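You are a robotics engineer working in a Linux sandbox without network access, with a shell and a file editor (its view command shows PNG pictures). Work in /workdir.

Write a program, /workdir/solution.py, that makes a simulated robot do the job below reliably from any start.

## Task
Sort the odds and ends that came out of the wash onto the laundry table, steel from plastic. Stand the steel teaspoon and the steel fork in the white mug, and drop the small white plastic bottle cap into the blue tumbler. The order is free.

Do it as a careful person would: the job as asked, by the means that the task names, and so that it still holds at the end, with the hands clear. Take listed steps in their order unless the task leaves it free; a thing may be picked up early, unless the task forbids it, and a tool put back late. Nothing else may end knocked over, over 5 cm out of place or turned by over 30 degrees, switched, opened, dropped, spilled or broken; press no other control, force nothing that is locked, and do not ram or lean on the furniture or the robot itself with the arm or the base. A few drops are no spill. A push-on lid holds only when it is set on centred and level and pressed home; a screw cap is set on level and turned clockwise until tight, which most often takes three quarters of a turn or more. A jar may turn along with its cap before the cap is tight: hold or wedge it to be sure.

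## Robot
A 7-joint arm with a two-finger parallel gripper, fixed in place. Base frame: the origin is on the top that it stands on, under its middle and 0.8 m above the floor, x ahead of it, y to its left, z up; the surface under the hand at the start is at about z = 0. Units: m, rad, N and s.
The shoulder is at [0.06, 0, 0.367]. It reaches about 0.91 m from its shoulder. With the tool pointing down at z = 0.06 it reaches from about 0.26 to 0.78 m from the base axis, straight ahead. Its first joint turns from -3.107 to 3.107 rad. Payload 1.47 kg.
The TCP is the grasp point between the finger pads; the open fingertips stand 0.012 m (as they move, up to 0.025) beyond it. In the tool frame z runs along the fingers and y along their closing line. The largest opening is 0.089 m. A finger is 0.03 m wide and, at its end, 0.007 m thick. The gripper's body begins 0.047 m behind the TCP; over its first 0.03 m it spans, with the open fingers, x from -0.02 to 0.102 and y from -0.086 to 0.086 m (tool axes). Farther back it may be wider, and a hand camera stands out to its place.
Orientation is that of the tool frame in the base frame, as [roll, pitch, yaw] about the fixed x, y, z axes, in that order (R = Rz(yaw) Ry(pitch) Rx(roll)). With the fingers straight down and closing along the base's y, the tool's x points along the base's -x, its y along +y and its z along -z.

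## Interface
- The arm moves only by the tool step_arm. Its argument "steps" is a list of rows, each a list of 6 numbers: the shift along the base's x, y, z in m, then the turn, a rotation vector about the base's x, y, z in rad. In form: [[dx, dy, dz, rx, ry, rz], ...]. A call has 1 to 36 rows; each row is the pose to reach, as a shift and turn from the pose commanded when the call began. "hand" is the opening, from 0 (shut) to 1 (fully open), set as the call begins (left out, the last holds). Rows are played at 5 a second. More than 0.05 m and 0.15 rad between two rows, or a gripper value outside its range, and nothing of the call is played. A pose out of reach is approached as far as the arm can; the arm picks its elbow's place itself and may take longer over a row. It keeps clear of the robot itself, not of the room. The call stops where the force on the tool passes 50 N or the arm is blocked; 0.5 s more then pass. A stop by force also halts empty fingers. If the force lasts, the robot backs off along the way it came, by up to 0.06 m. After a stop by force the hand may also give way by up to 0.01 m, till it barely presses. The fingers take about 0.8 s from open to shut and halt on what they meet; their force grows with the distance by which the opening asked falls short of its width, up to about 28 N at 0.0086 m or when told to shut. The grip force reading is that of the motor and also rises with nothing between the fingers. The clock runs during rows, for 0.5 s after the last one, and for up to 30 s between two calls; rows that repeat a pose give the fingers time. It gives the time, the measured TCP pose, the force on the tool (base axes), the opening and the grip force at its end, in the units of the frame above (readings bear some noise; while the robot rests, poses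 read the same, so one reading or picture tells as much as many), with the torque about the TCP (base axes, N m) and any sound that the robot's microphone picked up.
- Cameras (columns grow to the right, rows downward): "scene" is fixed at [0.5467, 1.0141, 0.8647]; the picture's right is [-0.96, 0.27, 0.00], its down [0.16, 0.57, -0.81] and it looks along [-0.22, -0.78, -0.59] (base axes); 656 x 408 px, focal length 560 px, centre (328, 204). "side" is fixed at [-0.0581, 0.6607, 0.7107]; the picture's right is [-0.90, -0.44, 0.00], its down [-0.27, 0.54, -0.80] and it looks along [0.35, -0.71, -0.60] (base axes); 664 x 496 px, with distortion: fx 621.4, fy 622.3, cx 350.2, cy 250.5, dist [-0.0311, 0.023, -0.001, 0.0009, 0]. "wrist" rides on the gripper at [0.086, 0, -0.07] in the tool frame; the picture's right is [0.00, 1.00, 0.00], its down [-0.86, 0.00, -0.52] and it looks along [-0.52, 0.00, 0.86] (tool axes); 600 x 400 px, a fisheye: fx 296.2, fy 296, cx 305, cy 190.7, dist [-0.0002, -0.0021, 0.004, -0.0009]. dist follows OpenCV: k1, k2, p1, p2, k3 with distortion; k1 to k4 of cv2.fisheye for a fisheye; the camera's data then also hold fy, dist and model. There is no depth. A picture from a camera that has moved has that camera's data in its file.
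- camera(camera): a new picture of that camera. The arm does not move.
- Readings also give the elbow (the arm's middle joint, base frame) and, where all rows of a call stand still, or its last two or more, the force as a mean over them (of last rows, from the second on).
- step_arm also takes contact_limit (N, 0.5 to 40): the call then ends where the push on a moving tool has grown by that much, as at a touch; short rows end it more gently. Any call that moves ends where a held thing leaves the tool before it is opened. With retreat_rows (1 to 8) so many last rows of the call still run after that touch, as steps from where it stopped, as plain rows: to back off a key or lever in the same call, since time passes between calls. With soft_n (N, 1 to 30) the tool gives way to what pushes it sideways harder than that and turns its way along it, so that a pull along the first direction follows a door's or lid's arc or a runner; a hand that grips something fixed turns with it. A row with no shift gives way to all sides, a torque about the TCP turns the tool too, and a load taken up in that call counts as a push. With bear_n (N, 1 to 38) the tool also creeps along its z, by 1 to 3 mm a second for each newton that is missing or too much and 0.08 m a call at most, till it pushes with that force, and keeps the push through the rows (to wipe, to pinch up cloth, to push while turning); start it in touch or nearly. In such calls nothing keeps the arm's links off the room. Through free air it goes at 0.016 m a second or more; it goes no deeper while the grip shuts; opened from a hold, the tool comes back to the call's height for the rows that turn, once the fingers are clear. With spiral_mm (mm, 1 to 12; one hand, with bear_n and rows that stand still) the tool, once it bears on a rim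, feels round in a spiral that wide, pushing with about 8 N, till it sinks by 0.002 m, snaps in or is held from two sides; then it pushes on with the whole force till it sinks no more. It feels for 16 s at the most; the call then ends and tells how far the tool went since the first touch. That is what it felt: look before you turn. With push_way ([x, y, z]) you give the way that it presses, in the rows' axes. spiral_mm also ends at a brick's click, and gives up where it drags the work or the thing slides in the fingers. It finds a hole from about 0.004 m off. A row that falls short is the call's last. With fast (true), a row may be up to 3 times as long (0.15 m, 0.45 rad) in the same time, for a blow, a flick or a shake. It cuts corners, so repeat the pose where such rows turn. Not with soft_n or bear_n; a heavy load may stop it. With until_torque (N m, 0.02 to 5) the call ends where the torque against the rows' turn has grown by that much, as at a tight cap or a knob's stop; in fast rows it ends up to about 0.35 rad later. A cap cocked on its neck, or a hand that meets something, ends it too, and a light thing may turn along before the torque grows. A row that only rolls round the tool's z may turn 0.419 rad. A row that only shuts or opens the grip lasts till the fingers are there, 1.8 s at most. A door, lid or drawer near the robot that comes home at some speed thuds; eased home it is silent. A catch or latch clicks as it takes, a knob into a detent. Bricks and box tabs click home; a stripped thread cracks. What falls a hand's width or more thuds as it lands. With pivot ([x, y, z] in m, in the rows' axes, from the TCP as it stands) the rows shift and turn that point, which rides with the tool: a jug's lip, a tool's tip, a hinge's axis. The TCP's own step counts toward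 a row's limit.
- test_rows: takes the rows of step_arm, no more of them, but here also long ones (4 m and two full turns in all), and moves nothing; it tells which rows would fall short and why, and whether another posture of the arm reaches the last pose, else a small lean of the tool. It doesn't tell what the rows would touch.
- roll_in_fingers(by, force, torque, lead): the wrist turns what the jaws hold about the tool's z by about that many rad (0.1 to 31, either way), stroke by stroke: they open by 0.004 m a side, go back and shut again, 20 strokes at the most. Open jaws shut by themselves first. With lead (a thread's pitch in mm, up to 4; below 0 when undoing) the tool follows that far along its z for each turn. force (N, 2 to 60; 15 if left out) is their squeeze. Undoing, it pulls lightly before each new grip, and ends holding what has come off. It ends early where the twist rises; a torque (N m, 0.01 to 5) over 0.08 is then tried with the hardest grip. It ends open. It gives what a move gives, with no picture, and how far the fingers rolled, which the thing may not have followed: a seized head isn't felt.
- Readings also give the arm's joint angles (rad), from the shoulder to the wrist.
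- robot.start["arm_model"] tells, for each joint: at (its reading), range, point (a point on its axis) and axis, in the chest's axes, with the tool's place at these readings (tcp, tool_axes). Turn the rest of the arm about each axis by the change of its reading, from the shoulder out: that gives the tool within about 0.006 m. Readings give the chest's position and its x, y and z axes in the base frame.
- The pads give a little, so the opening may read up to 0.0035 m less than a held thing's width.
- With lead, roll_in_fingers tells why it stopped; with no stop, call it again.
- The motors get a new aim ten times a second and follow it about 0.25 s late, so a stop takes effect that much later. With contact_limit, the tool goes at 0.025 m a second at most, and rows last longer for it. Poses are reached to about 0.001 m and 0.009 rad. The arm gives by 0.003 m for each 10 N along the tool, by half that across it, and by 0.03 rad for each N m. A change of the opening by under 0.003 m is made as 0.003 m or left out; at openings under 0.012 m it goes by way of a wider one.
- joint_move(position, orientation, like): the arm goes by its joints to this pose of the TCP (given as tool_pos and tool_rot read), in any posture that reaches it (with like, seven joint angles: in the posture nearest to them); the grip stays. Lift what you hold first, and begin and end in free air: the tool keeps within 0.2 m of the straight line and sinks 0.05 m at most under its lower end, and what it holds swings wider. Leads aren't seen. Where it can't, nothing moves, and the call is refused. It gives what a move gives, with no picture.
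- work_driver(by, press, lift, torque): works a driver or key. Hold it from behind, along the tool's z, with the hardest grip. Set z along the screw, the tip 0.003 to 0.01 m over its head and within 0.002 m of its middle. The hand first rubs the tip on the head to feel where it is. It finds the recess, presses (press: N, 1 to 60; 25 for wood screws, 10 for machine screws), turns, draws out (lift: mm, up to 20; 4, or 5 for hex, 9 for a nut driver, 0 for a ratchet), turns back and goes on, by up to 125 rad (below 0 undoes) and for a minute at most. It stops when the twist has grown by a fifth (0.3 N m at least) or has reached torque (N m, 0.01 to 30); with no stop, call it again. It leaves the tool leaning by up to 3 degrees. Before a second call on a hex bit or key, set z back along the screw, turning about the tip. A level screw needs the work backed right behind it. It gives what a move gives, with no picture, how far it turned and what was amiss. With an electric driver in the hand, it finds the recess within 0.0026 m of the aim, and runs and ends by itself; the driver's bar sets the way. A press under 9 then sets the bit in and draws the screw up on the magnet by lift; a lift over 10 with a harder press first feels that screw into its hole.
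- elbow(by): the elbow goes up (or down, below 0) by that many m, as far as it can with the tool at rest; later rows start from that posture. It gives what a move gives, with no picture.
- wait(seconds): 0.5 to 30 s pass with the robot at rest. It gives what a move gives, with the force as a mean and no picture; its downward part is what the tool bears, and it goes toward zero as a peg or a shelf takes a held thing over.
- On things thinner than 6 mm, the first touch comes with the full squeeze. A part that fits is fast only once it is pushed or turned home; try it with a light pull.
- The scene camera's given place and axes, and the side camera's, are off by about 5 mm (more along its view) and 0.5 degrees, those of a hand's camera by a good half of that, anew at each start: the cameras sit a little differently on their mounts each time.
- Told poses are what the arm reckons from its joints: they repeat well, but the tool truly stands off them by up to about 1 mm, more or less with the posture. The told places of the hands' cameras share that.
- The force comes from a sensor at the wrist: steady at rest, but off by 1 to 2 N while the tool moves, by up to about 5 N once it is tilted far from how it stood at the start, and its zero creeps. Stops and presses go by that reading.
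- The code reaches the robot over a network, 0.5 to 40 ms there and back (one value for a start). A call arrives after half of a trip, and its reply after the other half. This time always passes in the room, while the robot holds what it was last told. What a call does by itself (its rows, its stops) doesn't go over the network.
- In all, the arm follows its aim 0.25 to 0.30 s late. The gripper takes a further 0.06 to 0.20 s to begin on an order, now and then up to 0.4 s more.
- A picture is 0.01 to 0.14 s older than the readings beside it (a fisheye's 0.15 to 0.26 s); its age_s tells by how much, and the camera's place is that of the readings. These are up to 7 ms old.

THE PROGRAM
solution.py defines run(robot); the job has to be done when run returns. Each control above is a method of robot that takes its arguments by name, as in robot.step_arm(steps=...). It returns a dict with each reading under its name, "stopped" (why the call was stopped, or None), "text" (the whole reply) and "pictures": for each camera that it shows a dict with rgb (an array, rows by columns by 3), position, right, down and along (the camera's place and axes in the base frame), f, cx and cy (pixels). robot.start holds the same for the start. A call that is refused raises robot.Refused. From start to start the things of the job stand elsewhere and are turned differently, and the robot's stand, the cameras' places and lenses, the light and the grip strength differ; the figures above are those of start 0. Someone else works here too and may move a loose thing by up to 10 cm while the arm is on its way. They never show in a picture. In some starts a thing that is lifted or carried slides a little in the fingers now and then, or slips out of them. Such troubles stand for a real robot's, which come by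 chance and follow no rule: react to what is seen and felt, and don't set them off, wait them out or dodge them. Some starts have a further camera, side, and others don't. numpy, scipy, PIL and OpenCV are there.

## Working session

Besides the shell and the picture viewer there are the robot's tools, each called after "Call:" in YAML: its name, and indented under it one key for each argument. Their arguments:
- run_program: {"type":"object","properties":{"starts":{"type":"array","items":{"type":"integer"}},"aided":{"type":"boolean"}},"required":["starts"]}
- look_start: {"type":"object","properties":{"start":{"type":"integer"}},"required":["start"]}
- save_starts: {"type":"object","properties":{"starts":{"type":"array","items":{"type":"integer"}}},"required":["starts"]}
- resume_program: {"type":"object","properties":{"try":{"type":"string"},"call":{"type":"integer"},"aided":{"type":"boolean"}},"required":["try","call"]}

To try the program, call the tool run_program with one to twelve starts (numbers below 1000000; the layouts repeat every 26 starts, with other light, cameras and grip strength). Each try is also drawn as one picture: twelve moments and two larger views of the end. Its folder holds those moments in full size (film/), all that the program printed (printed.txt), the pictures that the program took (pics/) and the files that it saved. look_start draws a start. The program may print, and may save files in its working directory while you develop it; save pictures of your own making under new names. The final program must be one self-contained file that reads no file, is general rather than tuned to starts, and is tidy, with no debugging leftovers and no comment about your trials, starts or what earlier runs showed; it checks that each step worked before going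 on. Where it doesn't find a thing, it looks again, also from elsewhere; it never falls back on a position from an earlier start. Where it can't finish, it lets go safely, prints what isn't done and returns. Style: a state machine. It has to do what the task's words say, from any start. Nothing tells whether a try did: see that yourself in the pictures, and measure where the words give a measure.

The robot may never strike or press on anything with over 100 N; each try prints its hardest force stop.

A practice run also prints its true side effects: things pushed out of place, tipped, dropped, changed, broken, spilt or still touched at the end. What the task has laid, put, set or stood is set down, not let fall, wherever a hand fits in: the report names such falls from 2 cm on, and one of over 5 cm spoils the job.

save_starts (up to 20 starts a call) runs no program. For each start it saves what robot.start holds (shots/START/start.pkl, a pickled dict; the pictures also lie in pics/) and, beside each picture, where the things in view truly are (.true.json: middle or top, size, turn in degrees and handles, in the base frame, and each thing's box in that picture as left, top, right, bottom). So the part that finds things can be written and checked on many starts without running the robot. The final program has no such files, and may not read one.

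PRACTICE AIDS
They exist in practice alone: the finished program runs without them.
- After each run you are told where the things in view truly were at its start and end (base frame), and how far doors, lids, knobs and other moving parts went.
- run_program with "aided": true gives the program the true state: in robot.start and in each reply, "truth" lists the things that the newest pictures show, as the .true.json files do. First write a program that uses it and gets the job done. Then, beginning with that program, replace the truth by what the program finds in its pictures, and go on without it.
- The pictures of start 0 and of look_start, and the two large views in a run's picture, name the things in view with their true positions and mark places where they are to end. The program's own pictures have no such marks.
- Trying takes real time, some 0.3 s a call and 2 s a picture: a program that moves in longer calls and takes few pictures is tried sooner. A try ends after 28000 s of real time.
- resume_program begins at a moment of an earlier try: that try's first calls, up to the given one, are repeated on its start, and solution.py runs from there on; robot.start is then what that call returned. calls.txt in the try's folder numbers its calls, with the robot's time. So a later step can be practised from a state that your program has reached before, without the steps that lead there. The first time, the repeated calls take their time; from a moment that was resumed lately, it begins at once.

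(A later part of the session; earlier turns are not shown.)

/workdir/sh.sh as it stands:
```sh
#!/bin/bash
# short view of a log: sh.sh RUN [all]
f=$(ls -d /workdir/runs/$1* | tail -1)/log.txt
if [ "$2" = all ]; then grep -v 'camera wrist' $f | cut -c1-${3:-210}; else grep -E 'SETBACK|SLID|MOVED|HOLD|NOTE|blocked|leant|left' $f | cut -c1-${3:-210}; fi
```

```bash
cd /workdir && cat src/g_job.py
```

```text
# ---------------------------------------------------------------- the job

class State(Enum):
    START = auto()        # make out the table and get an overview
    CHOOSE = auto()       # pick the next thing to work on
    SEARCH = auto()       # look for whatever has no known place
    AIM = auto()          # look into the mug or tumbler that the thing is meant for
    INSPECT = auto()      # look at the thing from close by
    APPROACH = auto()     # bring the hand over it
    DRAG = auto()         # pull it with the fingertips out of a place too tight for a grasp
    GRASP = auto()        # go down, shut the jaws and lift
    CARRY = auto()        # bring it over its vessel
    DELIVER = auto()      # put it in there
    VERIFY = auto()       # see that it is in
    SET_DOWN = auto()     # stand it up, or lay it where it can be taken better
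    RECOVER = auto()      # come back to free air after a setback
    LET_GO = auto()       # lower it where it is and let go
    REVIEW = auto()       # take the hand away and look over the whole table


MAX_TRIES = 10            # for each thing
MAX_MISHAPS = 7           # within one try
MAX_STEPS = 400
MAX_FALL = {"cap": 0.008, "fork": 0.024, "teaspoon": 0.035}      # how far short of its line's end each may be let go
# Places to search, as (u, distance from the wall), with the slants from which to look.
SEARCH_PLACES = ((0.27, 0.36, (0, 15)), (0.12, 0.13, (0, 15, 30)), (0.45, 0.15, (0, 15, 30)), (0.13, 0.3, (45,)),
                 (0.18, 0.45, (35, 50)), (0.52, 0.35, (0, 15)), (0.0, 0.15, (30, 45)))


class Job:
    """The state machine. Each state is the method of its name, and gives the next state."""

    def __init__(self, robot):
        self.body = Body(robot)
        self.start_pictures = robot.start["pictures"]
        self.room = self.eyes = self.planner = None
        self.name = None              # the thing in work
        self.hold = None              # how it is, or is about to be, held
        self.holding = False
        self.shifting = False         # whether it has to be set down again first
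        self.unchecked = False        # whether it has left the hand and may be in its vessel
        self.line = None              # the poses that lead into its vessel
        self.way_out = []             # the poses that lead from the work back to free air
        self.last_places = {}         # where each thing was when it was last seen or felt
        self.misses = []              # the poses at which the jaws got no hold
        self.lifted, self.placed = set(), set()
        self.tries, self.mishaps = Counter(), 0

    def run(self):
        state = State.START
        for step in range(MAX_STEPS + 1):
            if step == MAX_STEPS or self.mishaps > MAX_MISHAPS:
                break
            try:
                state = getattr(self, state.name.lower())()
            except Setback as setback:
                print(f"{self.name or 'table'}, {state.name.lower()}: {setback}")
                self.mishaps += 1
                state = State.RECOVER
            if state is None:
                break
        if self.holding:
            with suppress(Setback):
                self.let_go()
        for name, vessel in GOALS.items():
            print(f"The {name} is in the {vessel}." if name in self.placed
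                  else f"Not done: the {name} was not seen to be in the {vessel}.")

    # ---- looking

    @property
    def load(self):
        return self.hold.balls if self.holding else None

    @property
    def off_table(self):
        """The things that are not to be looked for on the table."""
        return self.placed | {self.name} if self.holding else self.placed

    def look(self, camera="wrist"):
        picture = self.body.picture(camera)
        return self.eyes.prepare(View(picture, self.body.balls(self.hold.cover if self.holding else None)))

    def watch(self, points, distance, slants, skip=(), unlike=None):
        """Brings the hand's camera before these points and looks. Gives the names of what it sees."""
        points = np.atleast_2d(points)
        for extra in (0, 0.06, -0.04, 0.12):
            if self.reach(viewpoints(self.room, points, distance + extra, slants, self.load, skip, unlike)):
                return self.eyes.observe(self.look(), self.off_table)
        return set()

    def close_look(self, name, distance, unlike=None):
        """Looks at a thing from close by, from elsewhere if need be, so that its place is known well."""
        for slants in ((0, 10, 20, 35, 50) if unlike is None else (10, 20), (15, 30, 45), (0, 20, 40)):
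            thing = self.room.things.get(name)
            if thing is None:
                break
            self.last_places[name] = thing.middle
            points = thing.points()[:12] if isinstance(thing, Utensil) else (thing.points()[::4] + thing.middle) / 2
            if name not in self.watch(points, distance, slants, (name,), unlike):
                unlike = self.eyes.views[-1]
            elif np.linalg.norm(self.room.things[name].middle - thing.middle) < 0.025:
                return
        self.room.things.pop(name, None)
        raise Setback(f"the {name} is not where it was")

    def look_inside(self, unlike=None):
        """Looks into the vessel of the thing in work, and notes what is in it. Whether that thing is."""
        room, goal = self.room, GOALS[self.name]
        self.close_look(goal, 0.29, unlike)
        view, vessel = self.eyes.views[-1], room.things[goal]
        inside = [name for name in GOALS if GOALS[name] == goal and name in self.placed]
        if self.name in self.lifted and not self.holding:
            inside.append(self.name)
        if goal == "mug":
            inside = find_standing(view, vessel, inside)
            room.standing.update(inside)
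        elif vessel.lying is not None or floor_contrast(view, vessel) < 0.8:
            inside = []
        for name in inside:
            room.things.pop(name, None)
            self.placed.add(name)
        return self.name in inside

    def vessel_is_there(self):
        """False if any camera shows that the vessel of the thing in work has been moved."""
        return all(self.eyes.still_there(self.look(camera), GOALS[self.name]) for camera in self.start_pictures)

    # ---- moving

    def options(self, candidates, opening, load, skip=(), near=None):
        """The candidates, each a line or a hold with its cost, that the arm can run; each with postures and cost."""
        candidates = list(candidates)
        lines = [plan.line if isinstance(plan, Hold) else plan for plan, _ in candidates]
        costs, near = [cost for _, cost in candidates], self.body.q if near is None else near
        for i, postures, cost in self.planner.options(lines, costs, near, opening, load, skip):
            yield candidates[i][0], postures, cost

    def travel(self, posture, carefully=False):
        """Goes through free air to this posture, if there is a way. carefully: only low and over the open table."""
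        landing = partial(self.room.landing_gap, skip=(GOALS.get(self.name),)) if carefully else None
        load = self.hold.sagging_balls if self.holding else None
        route = self.planner.route(self.body.q, posture, self.body.width, load, landing, 16 if carefully else 60)
        if route is None:
            return False
        for waypoint in route:
            self.body.swing(waypoint, 0.5 if self.holding else 1.2)
            self.check_grip()
        return True

    def reach(self, candidates, opening=None, skip=()):
        """Goes to the beginning of the best of these lines, and gives it; None if there is none."""
        best = list(islice(self.options(candidates, opening or self.body.width, self.load, skip), 4))
        for carefully in (True, False) if self.holding else (False,):
            for line, postures, cost in best:
                if (not carefully or cost < best[0][2] + 0.4) and self.travel(postures[0], carefully):
                    return line
        return None

    @property
    def squeeze(self):
        """The opening to ask for: shut on steel, a little under its width on thin plastic."""
        return 0.0 if isinstance(self.hold.thing, Utensil) else self.hold.width - 0.006

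    @property
    def opening(self):
        """The opening with which the fingers go round the thing in work."""
        return {"cap": CAP_OPENING, "tumbler": MAX_OPENING}.get(self.name, PINCH_OPENING)

    @property
    def jaws_empty(self):
        return self.body.width < self.squeeze + 0.001

    def check_grip(self):
        if self.holding:
            if self.jaws_empty:
                raise Setback("it slipped out of the fingers")
            self.last_places[self.name] = apply(self.body.tool, self.hold.spine.mean(0)) * (1, 1, 0)

    def descend(self, line, slow, beyond):
        """Runs the line till it touches, slowly at its end and beyond. Gives how far it stayed above the end."""
        self.way_out = line[-2::-1]
        end, way = line[-1], unit(line[-1][:3, 3] - line[-2][:3, 3])
        if not self.body.slide(line[:-1] + [shifted(end, -way * slow)], contact_limit=3.5):
            self.body.slide([shifted(end, way * beyond)], step=0.0015, contact_limit=2.5)
        self.check_grip()
        return self.body.tool[2, 3] - end[2, 3]

    def rise(self):
        """Back along the line to free air."""
        ahead, self.way_out = [T for T in self.way_out if T[2, 3] > self.body.tool[2, 3] + 0.001], []
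        if ahead:
            self.body.move(ahead)

    def release(self):
        self.body.grip(self.opening)
        self.holding = False
        self.body.call("wait", seconds=0.5)
        self.rise()

    # ---- the states

    def start(self):
        views = [View(picture, self.body.balls()) for picture in self.start_pictures.values()]
        for _ in range(3):
            angle, distance, votes = find_wall(views)
            if votes > 8:
                break
            self.body.swing(self.body.q - np.eye(7)[6] * np.copysign(2.0, self.body.q[6]))
            views.append(View(self.body.picture("wrist"), self.body.balls()))
        else:
            raise Setback("the table cannot be made out")
        self.room = Room(angle, distance)
        self.eyes, self.planner = Eyes(self.room), Planner(self.body.arm, self.room)
        self.room.tray = find_tray([self.eyes.prepare(view) for view in views], self.room)
        for view in sorted(views, key=lambda view: not view.fisheye):
            self.eyes.observe(view)
        for u in (0.28, 0.2):
            self.watch(self.room.to_base(u, self.room.wall - 0.22), 0.36, (0, 15), unlike=self.eyes.views[-1])
        return State.CHOOSE

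    def choose(self):
        todo = [name for name in GOALS if name not in self.placed and self.tries[name] < MAX_TRIES]
        if not todo:
            return State.REVIEW
        self.name = min(todo, key=lambda name: self.tries[name] // 4)
        self.planner.whim = 0.25 * min(4, max(0, self.tries[self.name] - 1))
        self.tries[self.name] += 1
        self.mishaps, self.unchecked = 0, False
        return State.SEARCH

    def search(self):
        things, room = self.room.things, self.room

        def missing():
            return [name for name in SHAPES if name not in self.off_table
                    and (name == self.name or self.tries[name] < MAX_TRIES)
                    and (name not in things or not things[name].sightings)]

        hints = [things[name].middle if name in things else self.last_places.get(name) for name in missing()]
        places = [(hint, (0, 15, 30, 45)) for hint in hints if hint is not None]
        places += [(room.to_base(u, room.wall - from_wall), slants) for u, from_wall, slants in SEARCH_PLACES]
        for place, slants in places:
            if not missing():
                break
            self.watch(place, 0.33, slants, SHAPES.keys() - VESSELS)
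            for camera in self.start_pictures:
                if camera != "wrist" and any(name not in things for name in missing()):
                    self.eyes.observe(self.look(camera), self.off_table)
        if GOALS[self.name] in things and (self.holding or self.name in things):
            return State.AIM
        self.tries[self.name] += 3
        if GOALS[self.name] in things and self.name in self.lifted:
            return State.VERIFY
        raise Setback(f"the {self.name if GOALS[self.name] in things else GOALS[self.name]} is nowhere to be seen")

    def aim(self):
        if self.look_inside():
            return State.CHOOSE
        vessel = GOALS[self.name]
        if self.room.things[vessel].lying is None:
            return State.CARRY if self.holding else State.INSPECT
        if self.holding:
            return State.SET_DOWN
        self.name = vessel
        return State.APPROACH

    def inspect(self):
        self.close_look(self.name, 0.25)
        return State.APPROACH

    def takes(self, candidates, count):
        """The best of these holds that the arm can run. One that is like a hold that has missed costs more."""
        def like(T, other):
            return np.linalg.norm((T - other)[:3, 3]) < 0.03 and np.linalg.norm((T - other)[:3, :3]) < 0.4

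        candidates = ((hold, cost + 1.5 * sum(like(hold.line[-1], miss) for miss in self.misses))
                      for hold, cost in candidates)
        return islice(self.options(candidates, self.opening, None, (self.name,)), count)

    def holds(self):
        """The ways to take the thing in work, best first, with their postures and whether they only shift it."""
        name, room = self.name, self.room
        whole, tilts = [], []
        for hold, postures, cost in self.takes(handle_holds(room, name), 60) if GOALS.get(name) == "mug" else ():
            tilt = hold.line[-1][:3, :3]
            if len(whole) < 6 and not any(np.allclose(tilt, other) for other in tilts):
                tilts.append(tilt)
                ways_in = self.options(into_mug(hold, room), self.opening, hold.balls, (name, "in mug"), postures[0])
                whole += [(cost + more, hold, postures) for _, _, more in islice(ways_in, 1)]
        for _, hold, postures in sorted(whole, key=lambda plan: plan[0]):
            yield hold, postures, False
        others = {"cap": cap_holds, "tumbler": lying_holds}.get(name, shifting_holds)
        for hold, postures, _ in self.takes(others(room, name), 4):
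            yield hold, postures, name != "cap"

    def approach(self):
        if not all(name in self.room.things for name in (self.name, GOALS.get(self.name, self.name))):
            raise Setback("its vessel is not where it was")
        self.body.grip(self.opening)
        for self.hold, postures, self.shifting in self.holds():
            if self.travel(postures[0]):
                break
        else:
            return State.DRAG
        old = self.room.things[self.name]
        self.eyes.observe(self.look(), self.placed)
        new = self.room.things.get(self.name)
        if new is None or has_moved(old, new):
            raise Setback("it has been moved")
        self.hold = self.hold.shifted(new.middle - old.middle)
        if self.planner.hand_gap(np.array(self.hold.line), self.opening, None, (self.name,)).min() < -0.003:
            raise Setback("the way to it is not clear")
        return State.GRASP

    def drag(self):
        thing, free_push = self.room.things[self.name], self.body.push
        self.body.grip(0.0)
        line = None if thing.is_vessel else self.reach(drags(self.room, self.name), skip=(self.name,))
        if not line:
            raise Setback("the hand has no way to it")
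        middle = len(line) // 2
        if self.descend(line[:middle], 0.007, 0.0) > 0.008:
            raise Setback("something is in the way")
        self.body.bear_down(free_push)
        shift = line[middle + 1][:3, 3] - line[middle - 1][:3, 3]
        self.room.things[self.name] = replace(thing, at=tuple(thing.at + shift[:2]), error=0.03, sightings=())
        if not self.body.slide([shifted(self.body.tool, shift)], step=0.004, bear_n=4, push_way=[0, 0, -1]):
            self.way_out = line[middle + 2:]
        self.rise()
        return State.CHOOSE

    def grasp(self):
        line, free_push, flat = self.hold.line, self.body.push, isinstance(self.hold.thing, Utensil)
        thing = self.room.things[self.name] = replace(self.room.things[self.name], error=0.01, sightings=())
        found_again = any(np.linalg.norm((line[-1] - miss)[:3, 3]) < 0.03 for miss in self.misses)
        self.misses.append(line[-1])
        if self.descend(line, 0.007, -0.001 if flat else 0.0) > 0.012:
            raise Setback("something is in the way")
        if flat:
            self.body.bear_down(free_push)
            if not (found_again or lies_there(self.look(), self.room, thing)):
                raise Setback("it has been moved")
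        self.body.grip(self.squeeze)
        if self.jaws_empty or self.body.width > self.hold.width + 0.004:
            raise Setback(f"the jaws shut to {self.body.width:.4f} m, not to {self.hold.width:.4f} m")
        self.misses.pop()
        self.lifted.add(self.name)
        self.holding = True
        del self.room.things[self.name]
        self.rise()
        self.check_grip()
        return State.SET_DOWN if self.shifting else State.CARRY

    def carry(self):
        vessel = GOALS[self.name]
        if vessel not in self.room.things or not self.room.things[vessel].sightings:
            return State.SEARCH
        lines = over_tumbler(self.hold, self.room) if self.name == "cap" else into_mug(self.hold, self.room)
        self.line = self.reach(lines, self.opening, ("in " + vessel,))
        if not self.line:
            raise Setback(f"the hand has no way to the {vessel}")
        return State.DELIVER if self.vessel_is_there() else State.SEARCH

    def deliver(self):
        self.check_grip()
        if self.name != "cap":
            top, bottom = apply(self.line[-1], self.hold.spine) - self.room.things["mug"].grip_spot
            self.room.standing[self.name] = Standing(bottom, top)
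        if self.descend(self.line, 0.015, 0.0 if self.name == "cap" else 0.006) > MAX_FALL[self.name]:
            self.shifting = True
            raise Setback(f"it got stuck on its way into the {GOALS[self.name]}")
        if not self.vessel_is_there():
            raise Setback(f"the {GOALS[self.name]} has been moved")
        self.unchecked = True
        self.release()
        return State.VERIFY

    def verify(self):
        self.unchecked = False
        if self.look_inside() or (self.name not in self.room.things and self.look_inside(self.eyes.views[-1])):
            return State.CHOOSE
        self.room.standing.pop(self.name, None)
        raise Setback(f"it is not to be seen in the {GOALS[self.name]}")

    def set_down(self):
        lines = (upright_on_table if self.name == "tumbler" else onto_free_place)(self.hold, self.room)
        line = self.reach(lines, self.opening)
        if not line:
            raise Setback("there is no free place for it")
        if self.descend(line, 0.015, 0.008) > (0.02 if isinstance(self.hold.thing, Round) else 0.045):
            raise Setback("something is in the way")
        self.room.things[self.name] = self.hold.set_down_at(self.body.tool)
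        self.release()
        return State.CHOOSE

    def recover(self):
        if self.room is None:
            return None
        if self.holding and self.jaws_empty:
            self.holding, self.unchecked = False, True
        elif self.way_out and not self.holding:
            self.body.grip(self.opening)
        self.rise()
        if self.holding:
            self.room.standing.pop(self.name, None)
            if self.mishaps > 4:
                return State.LET_GO
            return State.SET_DOWN if self.shifting or self.mishaps > 2 else State.CARRY
        vessel = self.room.things.get(GOALS.get(self.name))
        if self.unchecked and vessel and np.linalg.norm(self.body.tool[:2, 3] - vessel.at) < 0.15:
            return State.VERIFY
        return State.CHOOSE

    def let_go(self):
        T = self.body.tool
        self.descend([T, shifted(T, -UP * lowest(T, self.opening, self.load))], 0.015, 0.004)
        self.release()
        return State.CHOOSE

    def review(self):
        self.watch(self.room.to_base(0.26, self.room.wall - 0.25), 0.42, (0, 15, 30))
        strays = self.eyes.observe(self.look()) & self.placed
        for name in strays:
            self.placed.remove(name)
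            self.room.standing.pop(name, None)
        return State.CHOOSE if any(self.tries[name] < MAX_TRIES for name in strays) else None


def run(robot):
    Job(robot).run()
```

```bash
cd /workdir && cat src/0_head.py src/f_body.py src/e_plans.py
```

```text
"""Stand the teaspoon and the fork in the white mug, and drop the bottle cap into the blue tumbler."""

import warnings
from collections import Counter
from contextlib import suppress
from dataclasses import dataclass, replace
from enum import Enum, auto
from functools import lru_cache, partial
from itertools import islice, product

import cv2
import numpy as np
from scipy.ndimage import distance_transform_edt
from scipy.optimize import least_squares
from scipy.sparse.csgraph import dijkstra
from scipy.spatial.transform import Rotation

warnings.filterwarnings("ignore", "Gimbal lock")        # the angles given with this warning are still right

GOALS = {"cap": "tumbler", "fork": "mug", "teaspoon": "mug"}
VESSELS = ("tumbler", "mug")

PLATE = ((-0.14, -0.125, 0.072), (0.14, 0.218, 0.1))    # the plate that the arm stands on
FOOT_RADIUS = 0.116                                     # of the disc under that plate
STAND_MARGIN = 0.008
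JOINT_MARGIN = 0.1
JOINT_WEIGHT = np.array([1.5, 1.5, 1.2, 1.2, 0.8, 0.8, 0.5])
TABLE_DEPTH = 0.55
TABLE_SPAN = (-0.3, 0.85)
GRID_CELL, GRID_REACH = 0.01, 90                        # the map of the table: cell size, cells to each side
TRAVEL_HEIGHT = 0.115                                   # hand and load stay above this between places
WOOD_TINT = np.array([0.22, -0.48])                     # log colour ratios of the table top in white light
MOUNT_SPREAD = np.repeat([0.003, 0.005], 3)             # how far the hand's camera may sit off its told place and axes
TRAY_HEIGHT = 0.035
MUG_FLOOR = 0.006
PINCH_OPENING = 0.033
CAP_OPENING = 0.054
# ---------------------------------------------------------------- moving

class Setback(Exception):
    """A step that did not go as planned."""


class Refusal(Setback):
    """A call that the robot did not carry out."""


class Body:
    """The robot's controls, with its newest readings."""

    def __init__(self, robot):
        self.robot, self.reading, self.arm = robot, robot.start, Arm(robot.start)

    @property
    def q(self):
        return np.array(self.reading["joint angles"])

    @property
    def tool(self):
        return pose(self.reading["tool_pos"], Rotation.from_euler("xyz", self.reading["tool_rot"]).as_matrix())

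    @property
    def width(self):
        return self.reading["grip_width"]

    @property
    def push(self):
        """The upward force on the tool."""
        return self.reading["contact_force"][2]

    def balls(self, load=None):
        """Balls that cover the arm, the hand and its load as they stand."""
        hand = hand_balls(self.width) if load is None else np.vstack([hand_balls(self.width), load])
        return np.vstack([np.c_[self.arm.link_balls(self.arm.frames(self.q))[0], LINK_BALLS[:, 4]],
                          np.c_[apply(self.tool, hand[:, :3]), hand[:, 3]]])

    def call(self, control, **arguments):
        """Works a control. Gives why it stopped short, or None."""
        try:
            self.reading = {**self.reading, **getattr(self.robot, control)(**arguments)}
        except self.robot.Refused as refusal:
            raise Refusal(f"{control} was refused: {refusal}") from None
        return self.reading["stopped"]

    def picture(self, camera):
        self.call("wait", seconds=0.5)
        self.call("camera", camera=camera)
        return self.reading["pictures"][camera]

    def grip(self, opening):
        self.call("step_arm", steps=[[0.0] * 6], hand=min(1.0, opening / MAX_OPENING))

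    def slide(self, goals, step=0.015, **options):
        """Straight through these tool poses, step metres a row. Gives why it stopped short, or None."""
        start = self.tool
        corners = [np.zeros(6)] + [np.r_[T[:3, 3] - start[:3, 3],
                                         Rotation.from_matrix(T[:3, :3] @ start[:3, :3].T).as_rotvec()] for T in goals]
        lengths = np.linalg.norm(np.diff(corners, axis=0) * (1, 1, 1, 0.3, 0.3, 0.3), axis=1)
        step = max(step, lengths.sum() / (36 - len(goals)))
        rows = [np.linspace(a, b, int(length / step) + 2)[1:] for a, b, length in zip(corners, corners[1:], lengths)]
        return self.call("step_arm", steps=np.vstack(rows).tolist(), **options)

    def move(self, goals, **options):
        """Like slide, for a move that has to arrive."""
        stopped = self.slide(goals, **options)
        if stopped or np.linalg.norm(self.tool[:3, 3] - goals[-1][:3, 3]) > 0.004:
            raise Setback(f"the hand did not arrive: {stopped or 'out of reach'}")

    def bear_down(self, free_push):
        """Lowers the hand in small steps till it rests lightly on what is under it."""
        for _ in range(14):
            stopped = self.call("step_arm", steps=[[0, 0, -0.0008, 0, 0, 0]] * 4)
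            if stopped or self.push - free_push > 2.5:
                return
        raise Setback("the fingers did not find the table")

    def swing(self, goal, longest=1.2):
        """By the joints straight to this posture, in pieces; a piece that is refused is tried in shorter ones."""
        for q in np.linspace(self.q, goal, int(np.abs(goal - self.q).max() / longest) + 2)[1:]:
            T = self.arm.tool_pose(q)[0]
            try:
                stopped = self.call("joint_move", position=T[:3, 3].tolist(), like=q.tolist(),
                                    orientation=Rotation.from_matrix(T[:3, :3]).as_euler("xyz").tolist())
            except Refusal:
                stopped = self.swing(q, longest / 3) if longest > 0.2 else self.slide([T])
            if stopped or np.linalg.norm(self.tool[:3, 3] - T[:3, 3]) > 0.01:
                raise Setback(f"the arm did not arrive: {stopped or 'out of reach'}")
# ---------------------------------------------------------------- ways to look, take and put
# A line is a row of tool poses that leads from free air to the work.

WRIST_CAMERA = np.array([0.086, 0.0, -0.07])     # its place in the tool's frame
WRIST_AIM = np.array([-0.37, 0.0, 0.93])         # a line of sight that passes well clear of the fingers
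ACROSS = np.array([0.0, 1.0, 0.0])               # the jaws' closing line in the tool's frame
FINGER_HALF_WIDTH = 0.015
HOVER = 0.015                                    # the last stretch of a line is upright and this long


@dataclass
class Hold:
    """A thing in the hand: how it lies once the jaws have shut on it, the line that leads there, and its width."""
    thing: object
    line: list
    width: float

    def in_tool(self, points):
        return apply(np.linalg.inv(self.line[-1]), points)

    @property
    def spine(self):
        """The thing's upper and lower end, as it is to stand, in the tool's frame; the jaws have centred it."""
        if isinstance(self.thing, Utensil):
            ends = self.thing.spot([0, self.thing.length])
        else:
            ends = np.array(self.thing.axis_ends(np.array(self.thing.at), self.thing.lying)[::-1])
        return self.in_tool(ends) * (1, 0, 1)

    @property
    def balls(self):
        top, bottom = self.spine
        if isinstance(self.thing, Utensil):
            line = np.linspace(top, bottom + 0.004 * unit(top - bottom), 12)
            head = np.vstack([line[-3:] + y * ACROSS for y in (-0.008, 0.008)])
            return np.c_[np.vstack([line, head]), np.full(18, 0.004)]
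        rings = self.in_tool(self.thing.points())
        rings[:, 1] -= rings[:, 1].mean()
        return np.c_[rings[::2], np.full(len(rings) // 2, 0.001)]

    @property
    def sag(self):
        """How far the lower end swings, in the tool's frame, if the thing gives a little in the fingers."""
        return -0.09 * np.linalg.norm(np.subtract(*self.spine)) * self.line[-1][2, :3]

    @property
    def sagging_balls(self):
        top, bottom = self.spine
        return np.vstack([self.balls, np.c_[np.linspace(top, bottom + 1.6 * self.sag, 6), np.full(6, 0.006)]])

    @property
    def cover(self):
        """Balls that hide all of it from a camera."""
        return np.c_[np.linspace(*self.spine, 12), np.full(12, self.width / 2 + 0.004)]

    @property
    def shank(self):
        """Points on the part of a utensil that enters the mug: as it was taken, and as it may have sagged."""
        top, bottom = self.spine
        share = np.linspace(0, 0.1, 15)[:, None] / self.thing.length
        half = np.where(share < 0.3, 0.012, 0.004)
        points = np.array([bottom + (top - bottom) * share + side * half * ACROSS for side in (-1, -0.5, 0, 0.5, 1)])
        return np.array([points, points + self.sag * (1 - share)]).reshape(2, -1, 3)

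    def pose_for(self, bottom_at, way, lean=0.0):
        """The tool's pose that has the thing's lower end at this place and leans it along way, off the wrist."""
        top, bottom = self.spine
        up, ahead = unit(top - bottom), heading(way)
        side = np.cross(UP, ahead) * np.sign(np.cross(up, UP)[1])
        R = tool_axes(UP * np.cos(lean) + ahead * np.sin(lean), side) @ tool_axes(up, ACROSS).T
        return pose(bottom_at - R @ bottom, R)

    def shifted(self, by):
        thing = replace(self.thing, at=tuple(self.thing.at + by[:2]))
        return Hold(thing, [shifted(T, by) for T in self.line], self.width)

    def set_down_at(self, T):
        """The thing as it lies, or stands, when the tool lets go of it at this pose."""
        top, bottom = apply(T, self.spine)
        moved = replace(self.thing, at=tuple((top + bottom)[:2] / 2), error=0.01, sightings=())
        if isinstance(moved, Utensil):
            return replace(moved, yaw=np.arctan2(*(bottom - top)[1::-1]))
        return replace(moved, lying=None)


def approach(T, opening, way=UP, load=None):
    """The line that comes down along way from the travel height to the pose T."""
    rise = max(0.02, TRAVEL_HEIGHT + 0.004 - HOVER - lowest(T, opening, load))
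    return [shifted(T, HOVER * UP + way / way[2] * rise * share) for share in (1, 0.7, 0.4, 0.2, 0)] + [T]


def pinch_pose(point, way, pitch, flip, opening):
    """The fingertips round this point on the table, pointing along way by pitch. flip: the camera is behind."""
    ahead = heading(way)
    R = tool_axes(ahead * np.sin(pitch) - UP * np.cos(pitch), heading(way + np.pi / 2) * (1 if flip else -1))
    corner = -FINGER_HALF_WIDTH * np.sign(R[2, 0]) if abs(pitch) > 0.05 else 0.0
    return pose(np.array([point[0], point[1], 0.0]) - R @ (corner, 0, finger_reach(opening)), R)


def holds_at(T, thing, width, opening, cost, room, name):
    """The holds, with their costs, that come to the pose T by a way along which the thing can also be lifted."""
    ways = [UP] if T[2, 2] < -0.98 else [UP, -T[:3, 2]]
    if stand_gap(thing.points() + 0.08 * UP).min() < 0.012:
        ways.append(UP + unit(T[:3, 3] * (1, 1, 0)))
    for extra, way in enumerate(ways):
        line = approach(T, opening, way)
        swept = thing.points() + np.array([p[:3, 3] - T[:3, 3] for p in line])[:, None]
        gaps = room.gap(swept, (name,)).min(1)
        if gaps.min() >= min(gaps[-1], 0.006) - 0.001:
            yield Hold(thing, line, width), cost + 0.1 * extra


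def utensil_holds(room, name, spots, skews, pitches):
    """Pinches across a utensil. With a skew the jaws turn it on the table as they shut."""
    utensil = room.things[name]
    before = room.gap(utensil.points(), (name,)).min()
    for from_end, skew in product(spots, np.radians(skews)):
        turned = utensil.turned(skew, from_end)
        halfway = utensil.turned(skew / 2, from_end)
        if room.gap(np.vstack([turned.points(), halfway.points()]), (name,)).min() < min(before, 0.004):
            continue
        for degrees, flip in product(pitches, (False, True)):
            T = pinch_pose(utensil.spot(from_end), turned.yaw, np.radians(degrees), flip, PINCH_OPENING)
            if degrees == 0:
                T = shifted(T, 0.006 * heading(turned.yaw))
            cost = (12 * abs(from_end - spots[0]) + (2.5 + 0.07 * abs(degrees)) * abs(skew)
                    + np.interp(degrees, (-50, 0, 50), (2.5, 0, 1.2)))
            yield from holds_at(T, turned, utensil.handle[1], PINCH_OPENING, cost, room, name)


def handle_holds(room, name):
    """Holds near the handle's end, from which the utensil can be stood in the mug."""
    spots = np.r_[0.012, np.arange(0.006, room.things[name].length - 0.095, 0.011)]
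    return utensil_holds(room, name, spots, (0,), (-10, 0, 10, 20, 30, 40))


def shifting_holds(room, name):
    """Holds anywhere on the handle, good for laying the utensil where there is more room."""
    spots = np.arange(room.things[name].handle[0] - 0.02, 0.005, -0.016)
    return utensil_holds(room, name, spots, (0, 15, -15, 30, -30, 45, -45), range(-45, 46, 15))


def cap_holds(room, name):
    cap = room.things[name]
    ways = np.radians(range(0, 360, 15)) if cap.lying is None else cap.lying + np.radians([0, 180, 10, -10, 170, 190])
    for way, degrees in product(ways, (0, 12, 24, 36, 48, 60, -12, -24, -36)):
        pitch = np.radians(degrees)
        T = pinch_pose(cap.at, way, pitch, False, 2 * cap.rim)
        T = shifted(T, 0.003 * UP + heading(way) * np.clip(-0.04 * pitch, -0.009, 0.009))
        yield from holds_at(T, cap, 2 * cap.rim, CAP_OPENING, 0.012 * abs(degrees), room, name)


def lying_holds(room, name):
    """Holds across a lying tumbler, near its mouth, with the fingers pointing toward its foot."""
    tumbler = room.things[name]
    foot, mouth = tumbler.axis_ends(np.array(tumbler.at), tumbler.lying)
    for degrees, flip, from_mouth in product((0, 15, 30, 45), (False, True), (0.032, 0.045)):
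        R = pinch_pose((0, 0), tumbler.lying + np.pi, np.radians(degrees), flip, MAX_OPENING)[:3, :3]
        T = pose(mouth + unit(foot - mouth) * from_mouth - R @ (0, 0, 0.005), R)
        if np.linalg.norm(T[:3, 3] - 0.047 * R[:, 2] - (mouth + tumbler.rim * UP)) > 0.012:
            width = 2 * np.interp(from_mouth - FINGER_HALF_WIDTH, (0, tumbler.height), (tumbler.rim, tumbler.foot))
            yield from holds_at(T, tumbler, width, MAX_OPENING, 0.015 * (45 - degrees), room, name)


def drags(room, name):
    """Lines that set the shut fingertips on a flat thing, draw it toward more room and rise again."""
    thing = room.things[name]
    if isinstance(thing, Utensil):
        spots = thing.spot(np.linspace(0.012, thing.length - 0.015, 6)) + 0.002 * UP
    else:
        spots = [thing.grip_spot + thing.points()[:, 2].max() * UP]
    for spot in spots:
        shifts = 0.06 * heading(np.arange(12) * np.pi / 6)
        swept = thing.points() + shifts[:, None, None] * np.linspace(0, 1, 5)[:, None, None]
        gaps = room.gap(swept, (name,)).min(-1)
        free = (gaps.min(1) > np.minimum(gaps[:, 0], 0.006) - 0.001) & room.on_table(swept[:, -1]).all(1)
        gains = room.gap(spot + shifts + 0.08 * UP, (name,)) - room.gap(spot + 0.08 * UP, (name,))
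        best = [i for i in np.argsort(-gains) if free[i] and gains[i] > 0.015][:4]
        for way, degrees, side in product(np.radians(np.arange(0, 360, 20)), range(0, 61, 15), range(4)):
            R = pinch_pose(spot, way, np.radians(degrees), False, 0.0)[:3, :3] @ turn(UP, side * np.pi / 2)
            edge = -np.sign(R[2, :2].round(2)) * (FINGER_HALF_WIDTH, 0.007)
            T = pose(spot - R @ np.r_[edge, finger_reach(0.0)], R)
            if stand_gap(apply(T, BODY_BALLS[:, :3])).min() > 0.02:
                for i in best:
                    line = approach(T, 0.0, -R[:, 2]) + [shifted(T, shifts[i] / 2)]
                    line += approach(shifted(T, shifts[i]), 0.0, UP - 0.3 * R[:, 2])[::-1]
                    yield line, 0.01 * degrees - 20 * gains[i]


def into_mug(hold, room):
    """Lines, with their costs, that lower the held utensil into the mug, leaning as it will rest there.

    They keep off the mug's side and off what stands in it, and leave the handles apart. The tip enters on the wrist's
    side, since a utensil that gives in the fingers swings away from there."""
    mug, load, shank = room.things["mug"], hold.balls, hold.shank
    floor, depth = np.r_[mug.at, MUG_FLOOR], mug.height - MUG_FLOOR
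    ring = heading(np.arange(12) * np.pi / 6)
    spots = np.vstack([np.zeros(3), 0.011 * ring[::2], 0.021 * ring])
    shares = np.linspace(0, 1, 9)
    harm = np.interp(shares * depth, (0.01, 0.035), (0.1, 1))      # a touch close over the floor does little
    for way, degrees in product(np.radians(np.arange(0, 360, 15)), (28, 20, 10)):
        lean, ahead = np.radians(degrees), heading(way)
        T = hold.pose_for(floor, way, lean)
        ways_up = depth * (UP + np.outer((0, 0.5), ahead) * np.tan(lean))
        steps = spots[:, None, None] + ways_up[:, None] * shares[:, None]
        P = apply(T, shank) + steps[:, :, :, None, None]
        gaps = [post_gap(P, mug.at, mug.rim, mug.height, mug.rim - 0.004)]
        gaps += [other.gap(P) for other in room.in_mug]
        risks = [np.interp(gap.min(-1), (-0.002, 0.003, 0.01), (3, 1, 0)) * harm[:, None] for gap in gaps]
        costs = sum(risk.max(2) @ (1, 0.3) for risk in risks)
        costs += 15 * np.linalg.norm(steps[:, :, -1] * (1, 1, 0) + 0.021 * ahead, axis=-1)
        costs += sum(0.6 * (unit((other.top - other.foot)[:2]) @ ahead[:2] > 0.93) for other in room.in_mug)
        spot, up = np.unravel_index(costs.argmin(), costs.shape)
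        T, up = shifted(T, spots[spot]), ways_up[up]
        above = approach(shifted(T, up), hold.width, UP, load)[0]
        yield [above] + [shifted(T, up * share) for share in (1, 0.6, 0.2, 0)], costs.min() + 0.015 * (28 - degrees)


def over_tumbler(hold, room):
    """Lines that bring the held cap down to the tumbler's mouth."""
    tumbler, middle, load = room.things["tumbler"], hold.spine.mean(0), hold.balls
    for way, degrees in product(np.radians(np.arange(0, 360, 20)), (0, 15, 30, 45, -15)):
        R = pinch_pose((0, 0), way, np.radians(degrees), False, hold.width)[:3, :3]
        T = pose(np.r_[tumbler.at, 0] - R @ middle, R)
        T = shifted(T, UP * (tumbler.height + 0.005 - lowest(T, CAP_OPENING, load)))
        yield approach(T, hold.width, UP, load)[::5], 0.012 * abs(degrees)


def upright_on_table(hold, room):
    """Lines that set the held tumbler on its foot, close to where its lower half lay."""
    load, tumbler = hold.balls, hold.thing
    middle = np.r_[tumbler.at - heading(tumbler.lying)[:2] * tumbler.height / 4, 0]
    ring = heading(tumbler.lying + np.arange(6) * np.pi / 3)
    for shift in np.vstack([np.zeros(3), 0.01 * ring, 0.03 * ring]):
        if room.on_table(middle + shift, tumbler.rim):
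            for way in np.radians(np.arange(0, 360, 20)):
                yield approach(hold.pose_for(middle + shift, way), hold.width, UP, load), 70 * np.linalg.norm(shift)


def onto_free_place(hold, room):
    """Lines that lay the held thing on bare table, where the hand has room to take it again."""
    old, load, places = hold.thing, hold.balls, []
    for at, angle in product(search_places(room, old.at, 0.3, 0.03), np.radians(np.arange(-90, 91, 30))):
        new = old.moved(np.r_[at, 0.002], angle)
        points = new.points()
        if room.wood_gap(points).min() > 0.025 and room.gap(np.vstack([points, points + 0.08 * UP])).min() > 0.02:
            space = room.gap(new.grip_spot + np.outer((0.08, 0.12, 0.33), UP)).min()
            cost = (30 * max(0, 0.13 - space) + 20 * max(0, 0.26 - np.linalg.norm(at - (0.06, 0)))
                    + 3 * np.linalg.norm(new.middle - old.middle) + 0.2 * abs(angle))
            places.append((cost, new, turn(UP, angle)))
    for cost, new, R in sorted(places, key=lambda place: place[0])[:300]:
        yield approach(pose(new.middle - R @ old.middle, R) @ hold.line[-1], hold.width, UP, load), cost


def viewpoints(room, points, distance, slants, load=None, skip=(), unlike=None):
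    """Tool poses, as lines of one, from which the hand's camera has these points in plain sight.

    unlike: a view whose way up they should not share."""
    target = points.mean(0)
    for slant, way in product(np.radians(slants), np.radians(np.arange(0, 360, 30))):
        sight = -UP * np.cos(slant) - heading(way) * np.sin(slant)
        eye = target - distance * sight
        rays = points + (eye - points) * np.linspace(0.12, 0.9, 14)[:, None, None]
        hidden = (room.gap(rays, ("in mug", *skip)).min(0) < 0.004).mean()
        if (slant == 0 and way != 0) or hidden > 0.5:
            continue
        for roll, aside in product(np.radians(np.arange(0, 360, 30)), (0,) if load is None else (-0.4, 0.4)):
            aim = unit(WRIST_AIM + aside * ACROSS)
            R = (tool_axes(sight, unit(np.cross(sight, heading(roll))))
                 @ tool_axes(aim, unit(np.cross(aim, (1, 0, 0)))).T)
            T = pose(eye - R @ WRIST_CAMERA, R)
            if lowest(T, PINCH_OPENING, load) > TRAVEL_HEIGHT:
                yield [T], (1.5 * slant + 0.4 * (1 + R[2, 2]) + 4 * hidden
                            + 10 * max(0, 0.2 - np.linalg.norm(T[:2, 3] - (0.06, 0)))
                            + (0 if unlike is None else 1 + R[:, 1] @ unlike.axes[0]))
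```

```bash
cd /workdir && for s in 2002 2004 2006 2007 2008 2009 2010 2012; do echo == $s; ./sh.sh 039_start$s | grep -E 'SETBACK|HOLD|LEFT' | cut -c1-170; done
```

```text
== 2002
   HOLD pitch 0A w=0.0170 shift=False spine=[ 0.056  -0.      0.0228 -0.129  -0.      0.0228]
   HOLD pitch -15B w=0.0120 shift=True spine=[-0.0531  0.      0.041   0.0724 -0.      0.0074]
  116 step_arm  cl=3.5 t=175.2 p=[0.354  0.0981 0.0425] f=[0.2 0.2 0.1] m=[-0.02  0.03  0.01] w=0.0 g=22.1  LEFT  off=[ 2.6  0.  14.5] SLID
SETBACK teaspoon set_down it slipped out of the fingers
   HOLD pitch 0B w=0.0120 shift=False spine=[-0.023   0.      0.0228  0.107  -0.      0.0228]
  144 step_arm  cl= t=224.8 p=[0.3185 0.0778 0.0713] f=[ 0.3  0.  -0.3] m=[0.   0.05 0.  ] w=0.0 g=23.0  LEFT  off=[ 0.6  0.6 46.5] SLID
SETBACK teaspoon grasp the hand did not arrive: stopped in row 5: the held thing left the tool; the commanded pose is now the measured one
   HOLD pitch 0B w=0.0120 shift=False spine=[-0.034   0.      0.0228  0.096   0.      0.0228]
== 2004
   HOLD pitch 30A w=0.0170 shift=False spine=[ 0.0192  0.      0.0201 -0.141   0.      0.1126]
   HOLD pitch 0B w=0.0120 shift=False spine=[-0.018   0.      0.0228  0.112   0.      0.0228]
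SETBACK teaspoon grasp it has been moved
   HOLD pitch 0A w=0.0120 shift=True spine=[ 0.076   0.      0.0228 -0.054   0.      0.0228]
SETBACK teaspoon grasp the jaws shut to 0.0252 m, not to 0.0120 m
   HOLD pitch -15B w=0.0120 shift=True spine=[-0.0531 -0.      0.041   0.0724  0.      0.0074]
   HOLD pitch 0A w=0.0120 shift=False spine=[ 0.018   0.      0.0228 -0.112   0.      0.0228]
== 2006
   HOLD pitch 30B w=0.0170 shift=True spine=[-0.108   0.     -0.0312  0.0523  0.      0.0613]
   HOLD pitch 0B w=0.0170 shift=False spine=[-0.018   0.      0.0228  0.167   0.      0.0228]
   HOLD pitch 10B w=0.0120 shift=False spine=[-0.0265  0.      0.0208  0.1016  0.      0.0433]
== 2007
   HOLD pitch 0B w=0.0170 shift=False spine=[-0.018  -0.      0.0228  0.167  -0.      0.0228]
  72 joint_move  cl= t=107.8 p=[ 0.2994 -0.3223  0.2437] f=[-0.3  0.5 -0.1] m=[-0.05  0.01  0.05] w=0.0 g=22.4 dq=0.04 LEFT  off=[  39.5 -227.1   56.7] SLID heard: thud
SETBACK fork carry the arm did not arrive: the held thing left the tool; the commanded pose is now the measured one
SETBACK fork verify the arm did not arrive: the held thing left the tool; the commanded pose is now the measured one
   HOLD pitch 0A w=0.0170 shift=False spine=[ 0.034   0.      0.0228 -0.151   0.      0.0228]
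  98 joint_move  cl= t=152.1 p=[ 0.2595 -0.3341  0.271 ] f=[ 0.   0.5 -0.5] m=[-0.07  0.06  0.03] w=0.0 g=22.1 dq=0.07 LEFT  off=[-170.2  222.7  118.6] SLID heard: thud
SETBACK fork carry the arm did not arrive: the held thing left the tool; the commanded pose is now the measured one
SETBACK fork verify it is not to be seen in the mug
   HOLD pitch 0B w=0.0170 shift=False spine=[-0.018  -0.      0.0228  0.167  -0.      0.0228]
   HOLD pitch -10A w=0.0120 shift=False spine=[ 0.0129  0.      0.0277 -0.1151 -0.      0.0051]
  184 joint_move  cl= t=292.5 p=[ 0.5124 -0.357   0.2467] f=[0.1 0.7 0.5] m=[-0.03  0.04 -0.04] w=0.0 g=22.8 dq=0.08 LEFT  off=[ -58.  -107.1  177.8] SLID
SETBACK teaspoon carry the arm did not arrive: the held thing left the tool; the commanded pose is now the measured one
   HOLD pitch 20B w=0.0120 shift=False spine=[-0.02   -0.      0.0209  0.1022 -0.      0.0653]
== 2008
SETBACK cap deliver the hand did not arrive: out of reach
   HOLD pitch 0A w=0.0170 shift=False spine=[ 0.018   0.      0.0228 -0.167   0.      0.0228]
  78 step_arm  cl= t=114.1 p=[ 0.3262 -0.1747  0.0686] f=[-0.4  0.   0.3] m=[ 0.   -0.06  0.01] w=0.0 g=22.4  LEFT  off=[ 0.5 -0.3 43.9] SLID
SETBACK fork grasp the hand did not arrive: stopped in row 4: the held thing left the tool; the commanded pose is now the measured one
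   HOLD pitch 0A w=0.0170 shift=False spine=[ 0.018   0.      0.0228 -0.167   0.      0.0228]
   HOLD pitch 0A w=0.0120 shift=False spine=[ 0.023   0.      0.0228 -0.107  -0.      0.0228]
  154 joint_move  cl= t=233.2 p=[ 0.293  -0.3446  0.2467] f=[-0.6  0.1  0.3] m=[-0.01 -0.08  0.03] w=0.0 g=22.3 dq=0.02 LEFT  off=[-127.5    2.2  219.9] SLID heard: thud
SETBACK teaspoon carry the arm did not arrive: the held thing left the tool; the commanded pose is now the measured one
SETBACK teaspoon verify it is not to be seen in the mug
   HOLD pitch 0A w=0.0120 shift=False spine=[ 0.018   0.      0.0228 -0.112   0.      0.0228]
  179 joint_move  cl= t=277.7 p=[ 0.3267 -0.317   0.2014] f=[-0.5  0.1  0.6] m=[-0.01 -0.11  0.02] w=0.0 g=22.7 dq=0.11 LEFT  off=[-53.9 -45.7 153.5] SLID heard: thud
SETBACK teaspoon carry the arm did not arrive: the held thing left the tool; the commanded pose is now the measured one
SETBACK teaspoon verify it is not to be seen in the mug
   HOLD pitch 0B w=0.0120 shift=True spine=[-0.076   0.      0.0228  0.054  -0.      0.0228]
   HOLD pitch 0B w=0.0120 shift=False spine=[-0.023  -0.      0.0228  0.107   0.      0.0228]
  232 step_arm  cl= t=368.5 p=[ 0.3629 -0.1551  0.0673] f=[-0.7  0.1  0.3] m=[ 0.01 -0.12  0.01] w=0.0 g=20.9  LEFT  off=[-0.4  0.5 42.5] SLID
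SETBACK teaspoon grasp the hand did not arrive: stopped in row 4: the held thing left the tool; the commanded pose is now the measured one
   HOLD pitch 0B w=0.0120 shift=False spine=[-0.012  -0.      0.0228  0.118  -0.      0.0228]
  256 step_arm  cl= t=409.1 p=[ 0.3596 -0.1652  0.1021] f=[-0.8  0.2 -0.1] m=[-0.02 -0.14  0.01] w=0.0 g=20.6  LEFT  off=[ 1.   3.  77.3] SLID
SETBACK teaspoon grasp the hand did not arrive: stopped in row 8: the held thing left the tool; the commanded pose is now the measured one
   HOLD pitch 0B w=0.0120 shift=False spine=[-0.018   0.      0.0228  0.112   0.      0.0228]
  279 joint_move  cl= t=447.8 p=[ 0.3468 -0.2435  0.2261] f=[-0.8 -0.1  0.2] m=[ 0.01 -0.14  0.02] w=0.0 g=22.6 dq=0.15 LEFT  off=[ 30.7  49.4 181.9] SLID heard: thud
SETBACK teaspoon carry the arm did not arrive: the held thing left the tool; the commanded pose is now the measured one
   HOLD pitch 0B w=0.0120 shift=False spine=[-0.034   0.      0.0228  0.096   0.      0.0228]
  321 joint_move  cl= t=520.4 p=[ 0.3736 -0.3132  0.1821] f=[-0.9  0.1  0.2] m=[-0.02 -0.17  0.02] w=0.0 g=22.5 dq=0.01 LEFT  off=[136.4 -18.1 136.3] SLID heard: thud
SETBACK teaspoon carry the arm did not arrive: the held thing left the tool; the commanded pose is now the measured one
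SETBACK teaspoon verify it is not to be seen in the mug
SETBACK teaspoon inspect the teaspoon is not where it was
SETBACK teaspoon inspect the teaspoon is not where it was
SETBACK teaspoon inspect the teaspoon is not where it was
== 2009
   HOLD pitch 0B w=0.0170 shift=True spine=[-0.1145  0.      0.0228  0.0705 -0.      0.0228]
SETBACK fork grasp the jaws shut to 0.0241 m, not to 0.0170 m
   HOLD pitch -30B w=0.0170 shift=True spine=[-0.08    0.      0.0773  0.0803 -0.     -0.0152]
   HOLD pitch 0B w=0.0170 shift=False spine=[-0.023   0.      0.0228  0.162   0.      0.0228]
   HOLD pitch -15B w=0.0120 shift=True spine=[-0.0531  0.      0.041   0.0724  0.      0.0074]
   HOLD pitch 0B w=0.0120 shift=False spine=[-0.018   0.      0.0228  0.112   0.      0.0228]
== 2010
   HOLD pitch 10B w=0.0170 shift=False spine=[-0.0265  0.      0.0208  0.1557  0.      0.0529]
   HOLD pitch 0B w=0.0120 shift=False spine=[-0.018   0.      0.0228  0.112   0.      0.0228]
== 2012
   HOLD pitch 0A w=0.0170 shift=False spine=[ 0.023   0.      0.0228 -0.162   0.      0.0228]
  69 step_arm  cl= t=102.6 p=[0.2295 0.2489 0.137 ] f=[0.  0.1 0.1] m=[ 0.   -0.01 -0.01] w=0.0 g=20.5  LEFT  off=[  3.1   2.5 112. ] SLID
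SETBACK fork grasp the hand did not arrive: stopped in row 11: the held thing left the tool; the commanded pose is now the measured one
   HOLD pitch 0A w=0.0170 shift=False spine=[ 0.023   0.      0.0228 -0.162  -0.      0.0228]
  91 step_arm  cl= t=140.6 p=[0.2197 0.2449 0.0708] f=[-0.3  0.  -0.2] m=[-0.01 -0.05  0.  ] w=0.0 g=22.9  LEFT  off=[ 1.   0.4 46. ] SLID
SETBACK fork grasp the hand did not arrive: stopped in row 5: the held thing left the tool; the commanded pose is now the measured one
   HOLD pitch 0A w=0.0170 shift=False spine=[ 0.018  -0.      0.0228 -0.167  -0.      0.0228]
   HOLD pitch -15B w=0.0120 shift=True spine=[-0.0531  0.      0.041   0.0724 -0.      0.0074]
  165 step_arm  cl=3.5 t=255.9 p=[0.2776 0.1921 0.0906] f=[ 0.1  0.3 -0.2] m=[-0.05  0.01  0.02] w=0.0 g=22.8  LEFT  off=[15.1 -1.8 60.9] SLID
SETBACK teaspoon set_down it slipped out of the fingers
   HOLD pitch 10B w=0.0120 shift=False spine=[-0.0265  0.      0.0208  0.1016  0.      0.0433]
  192 step_arm  cl= t=303.9 p=[0.2623 0.2276 0.1329] f=[-0.2  0.1  0. ] m=[-0.02 -0.03  0.  ] w=0.0 g=23.1  LEFT  off=[-19.5   0.5 104. ] SLID heard: thud
SETBACK teaspoon grasp the hand did not arrive: stopped in row 10: the held thing left the tool; the commanded pose is now the measured one
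   HOLD pitch 20A w=0.0120 shift=False spine=[ 0.0256  0.      0.0188 -0.0966 -0.      0.0633]
```

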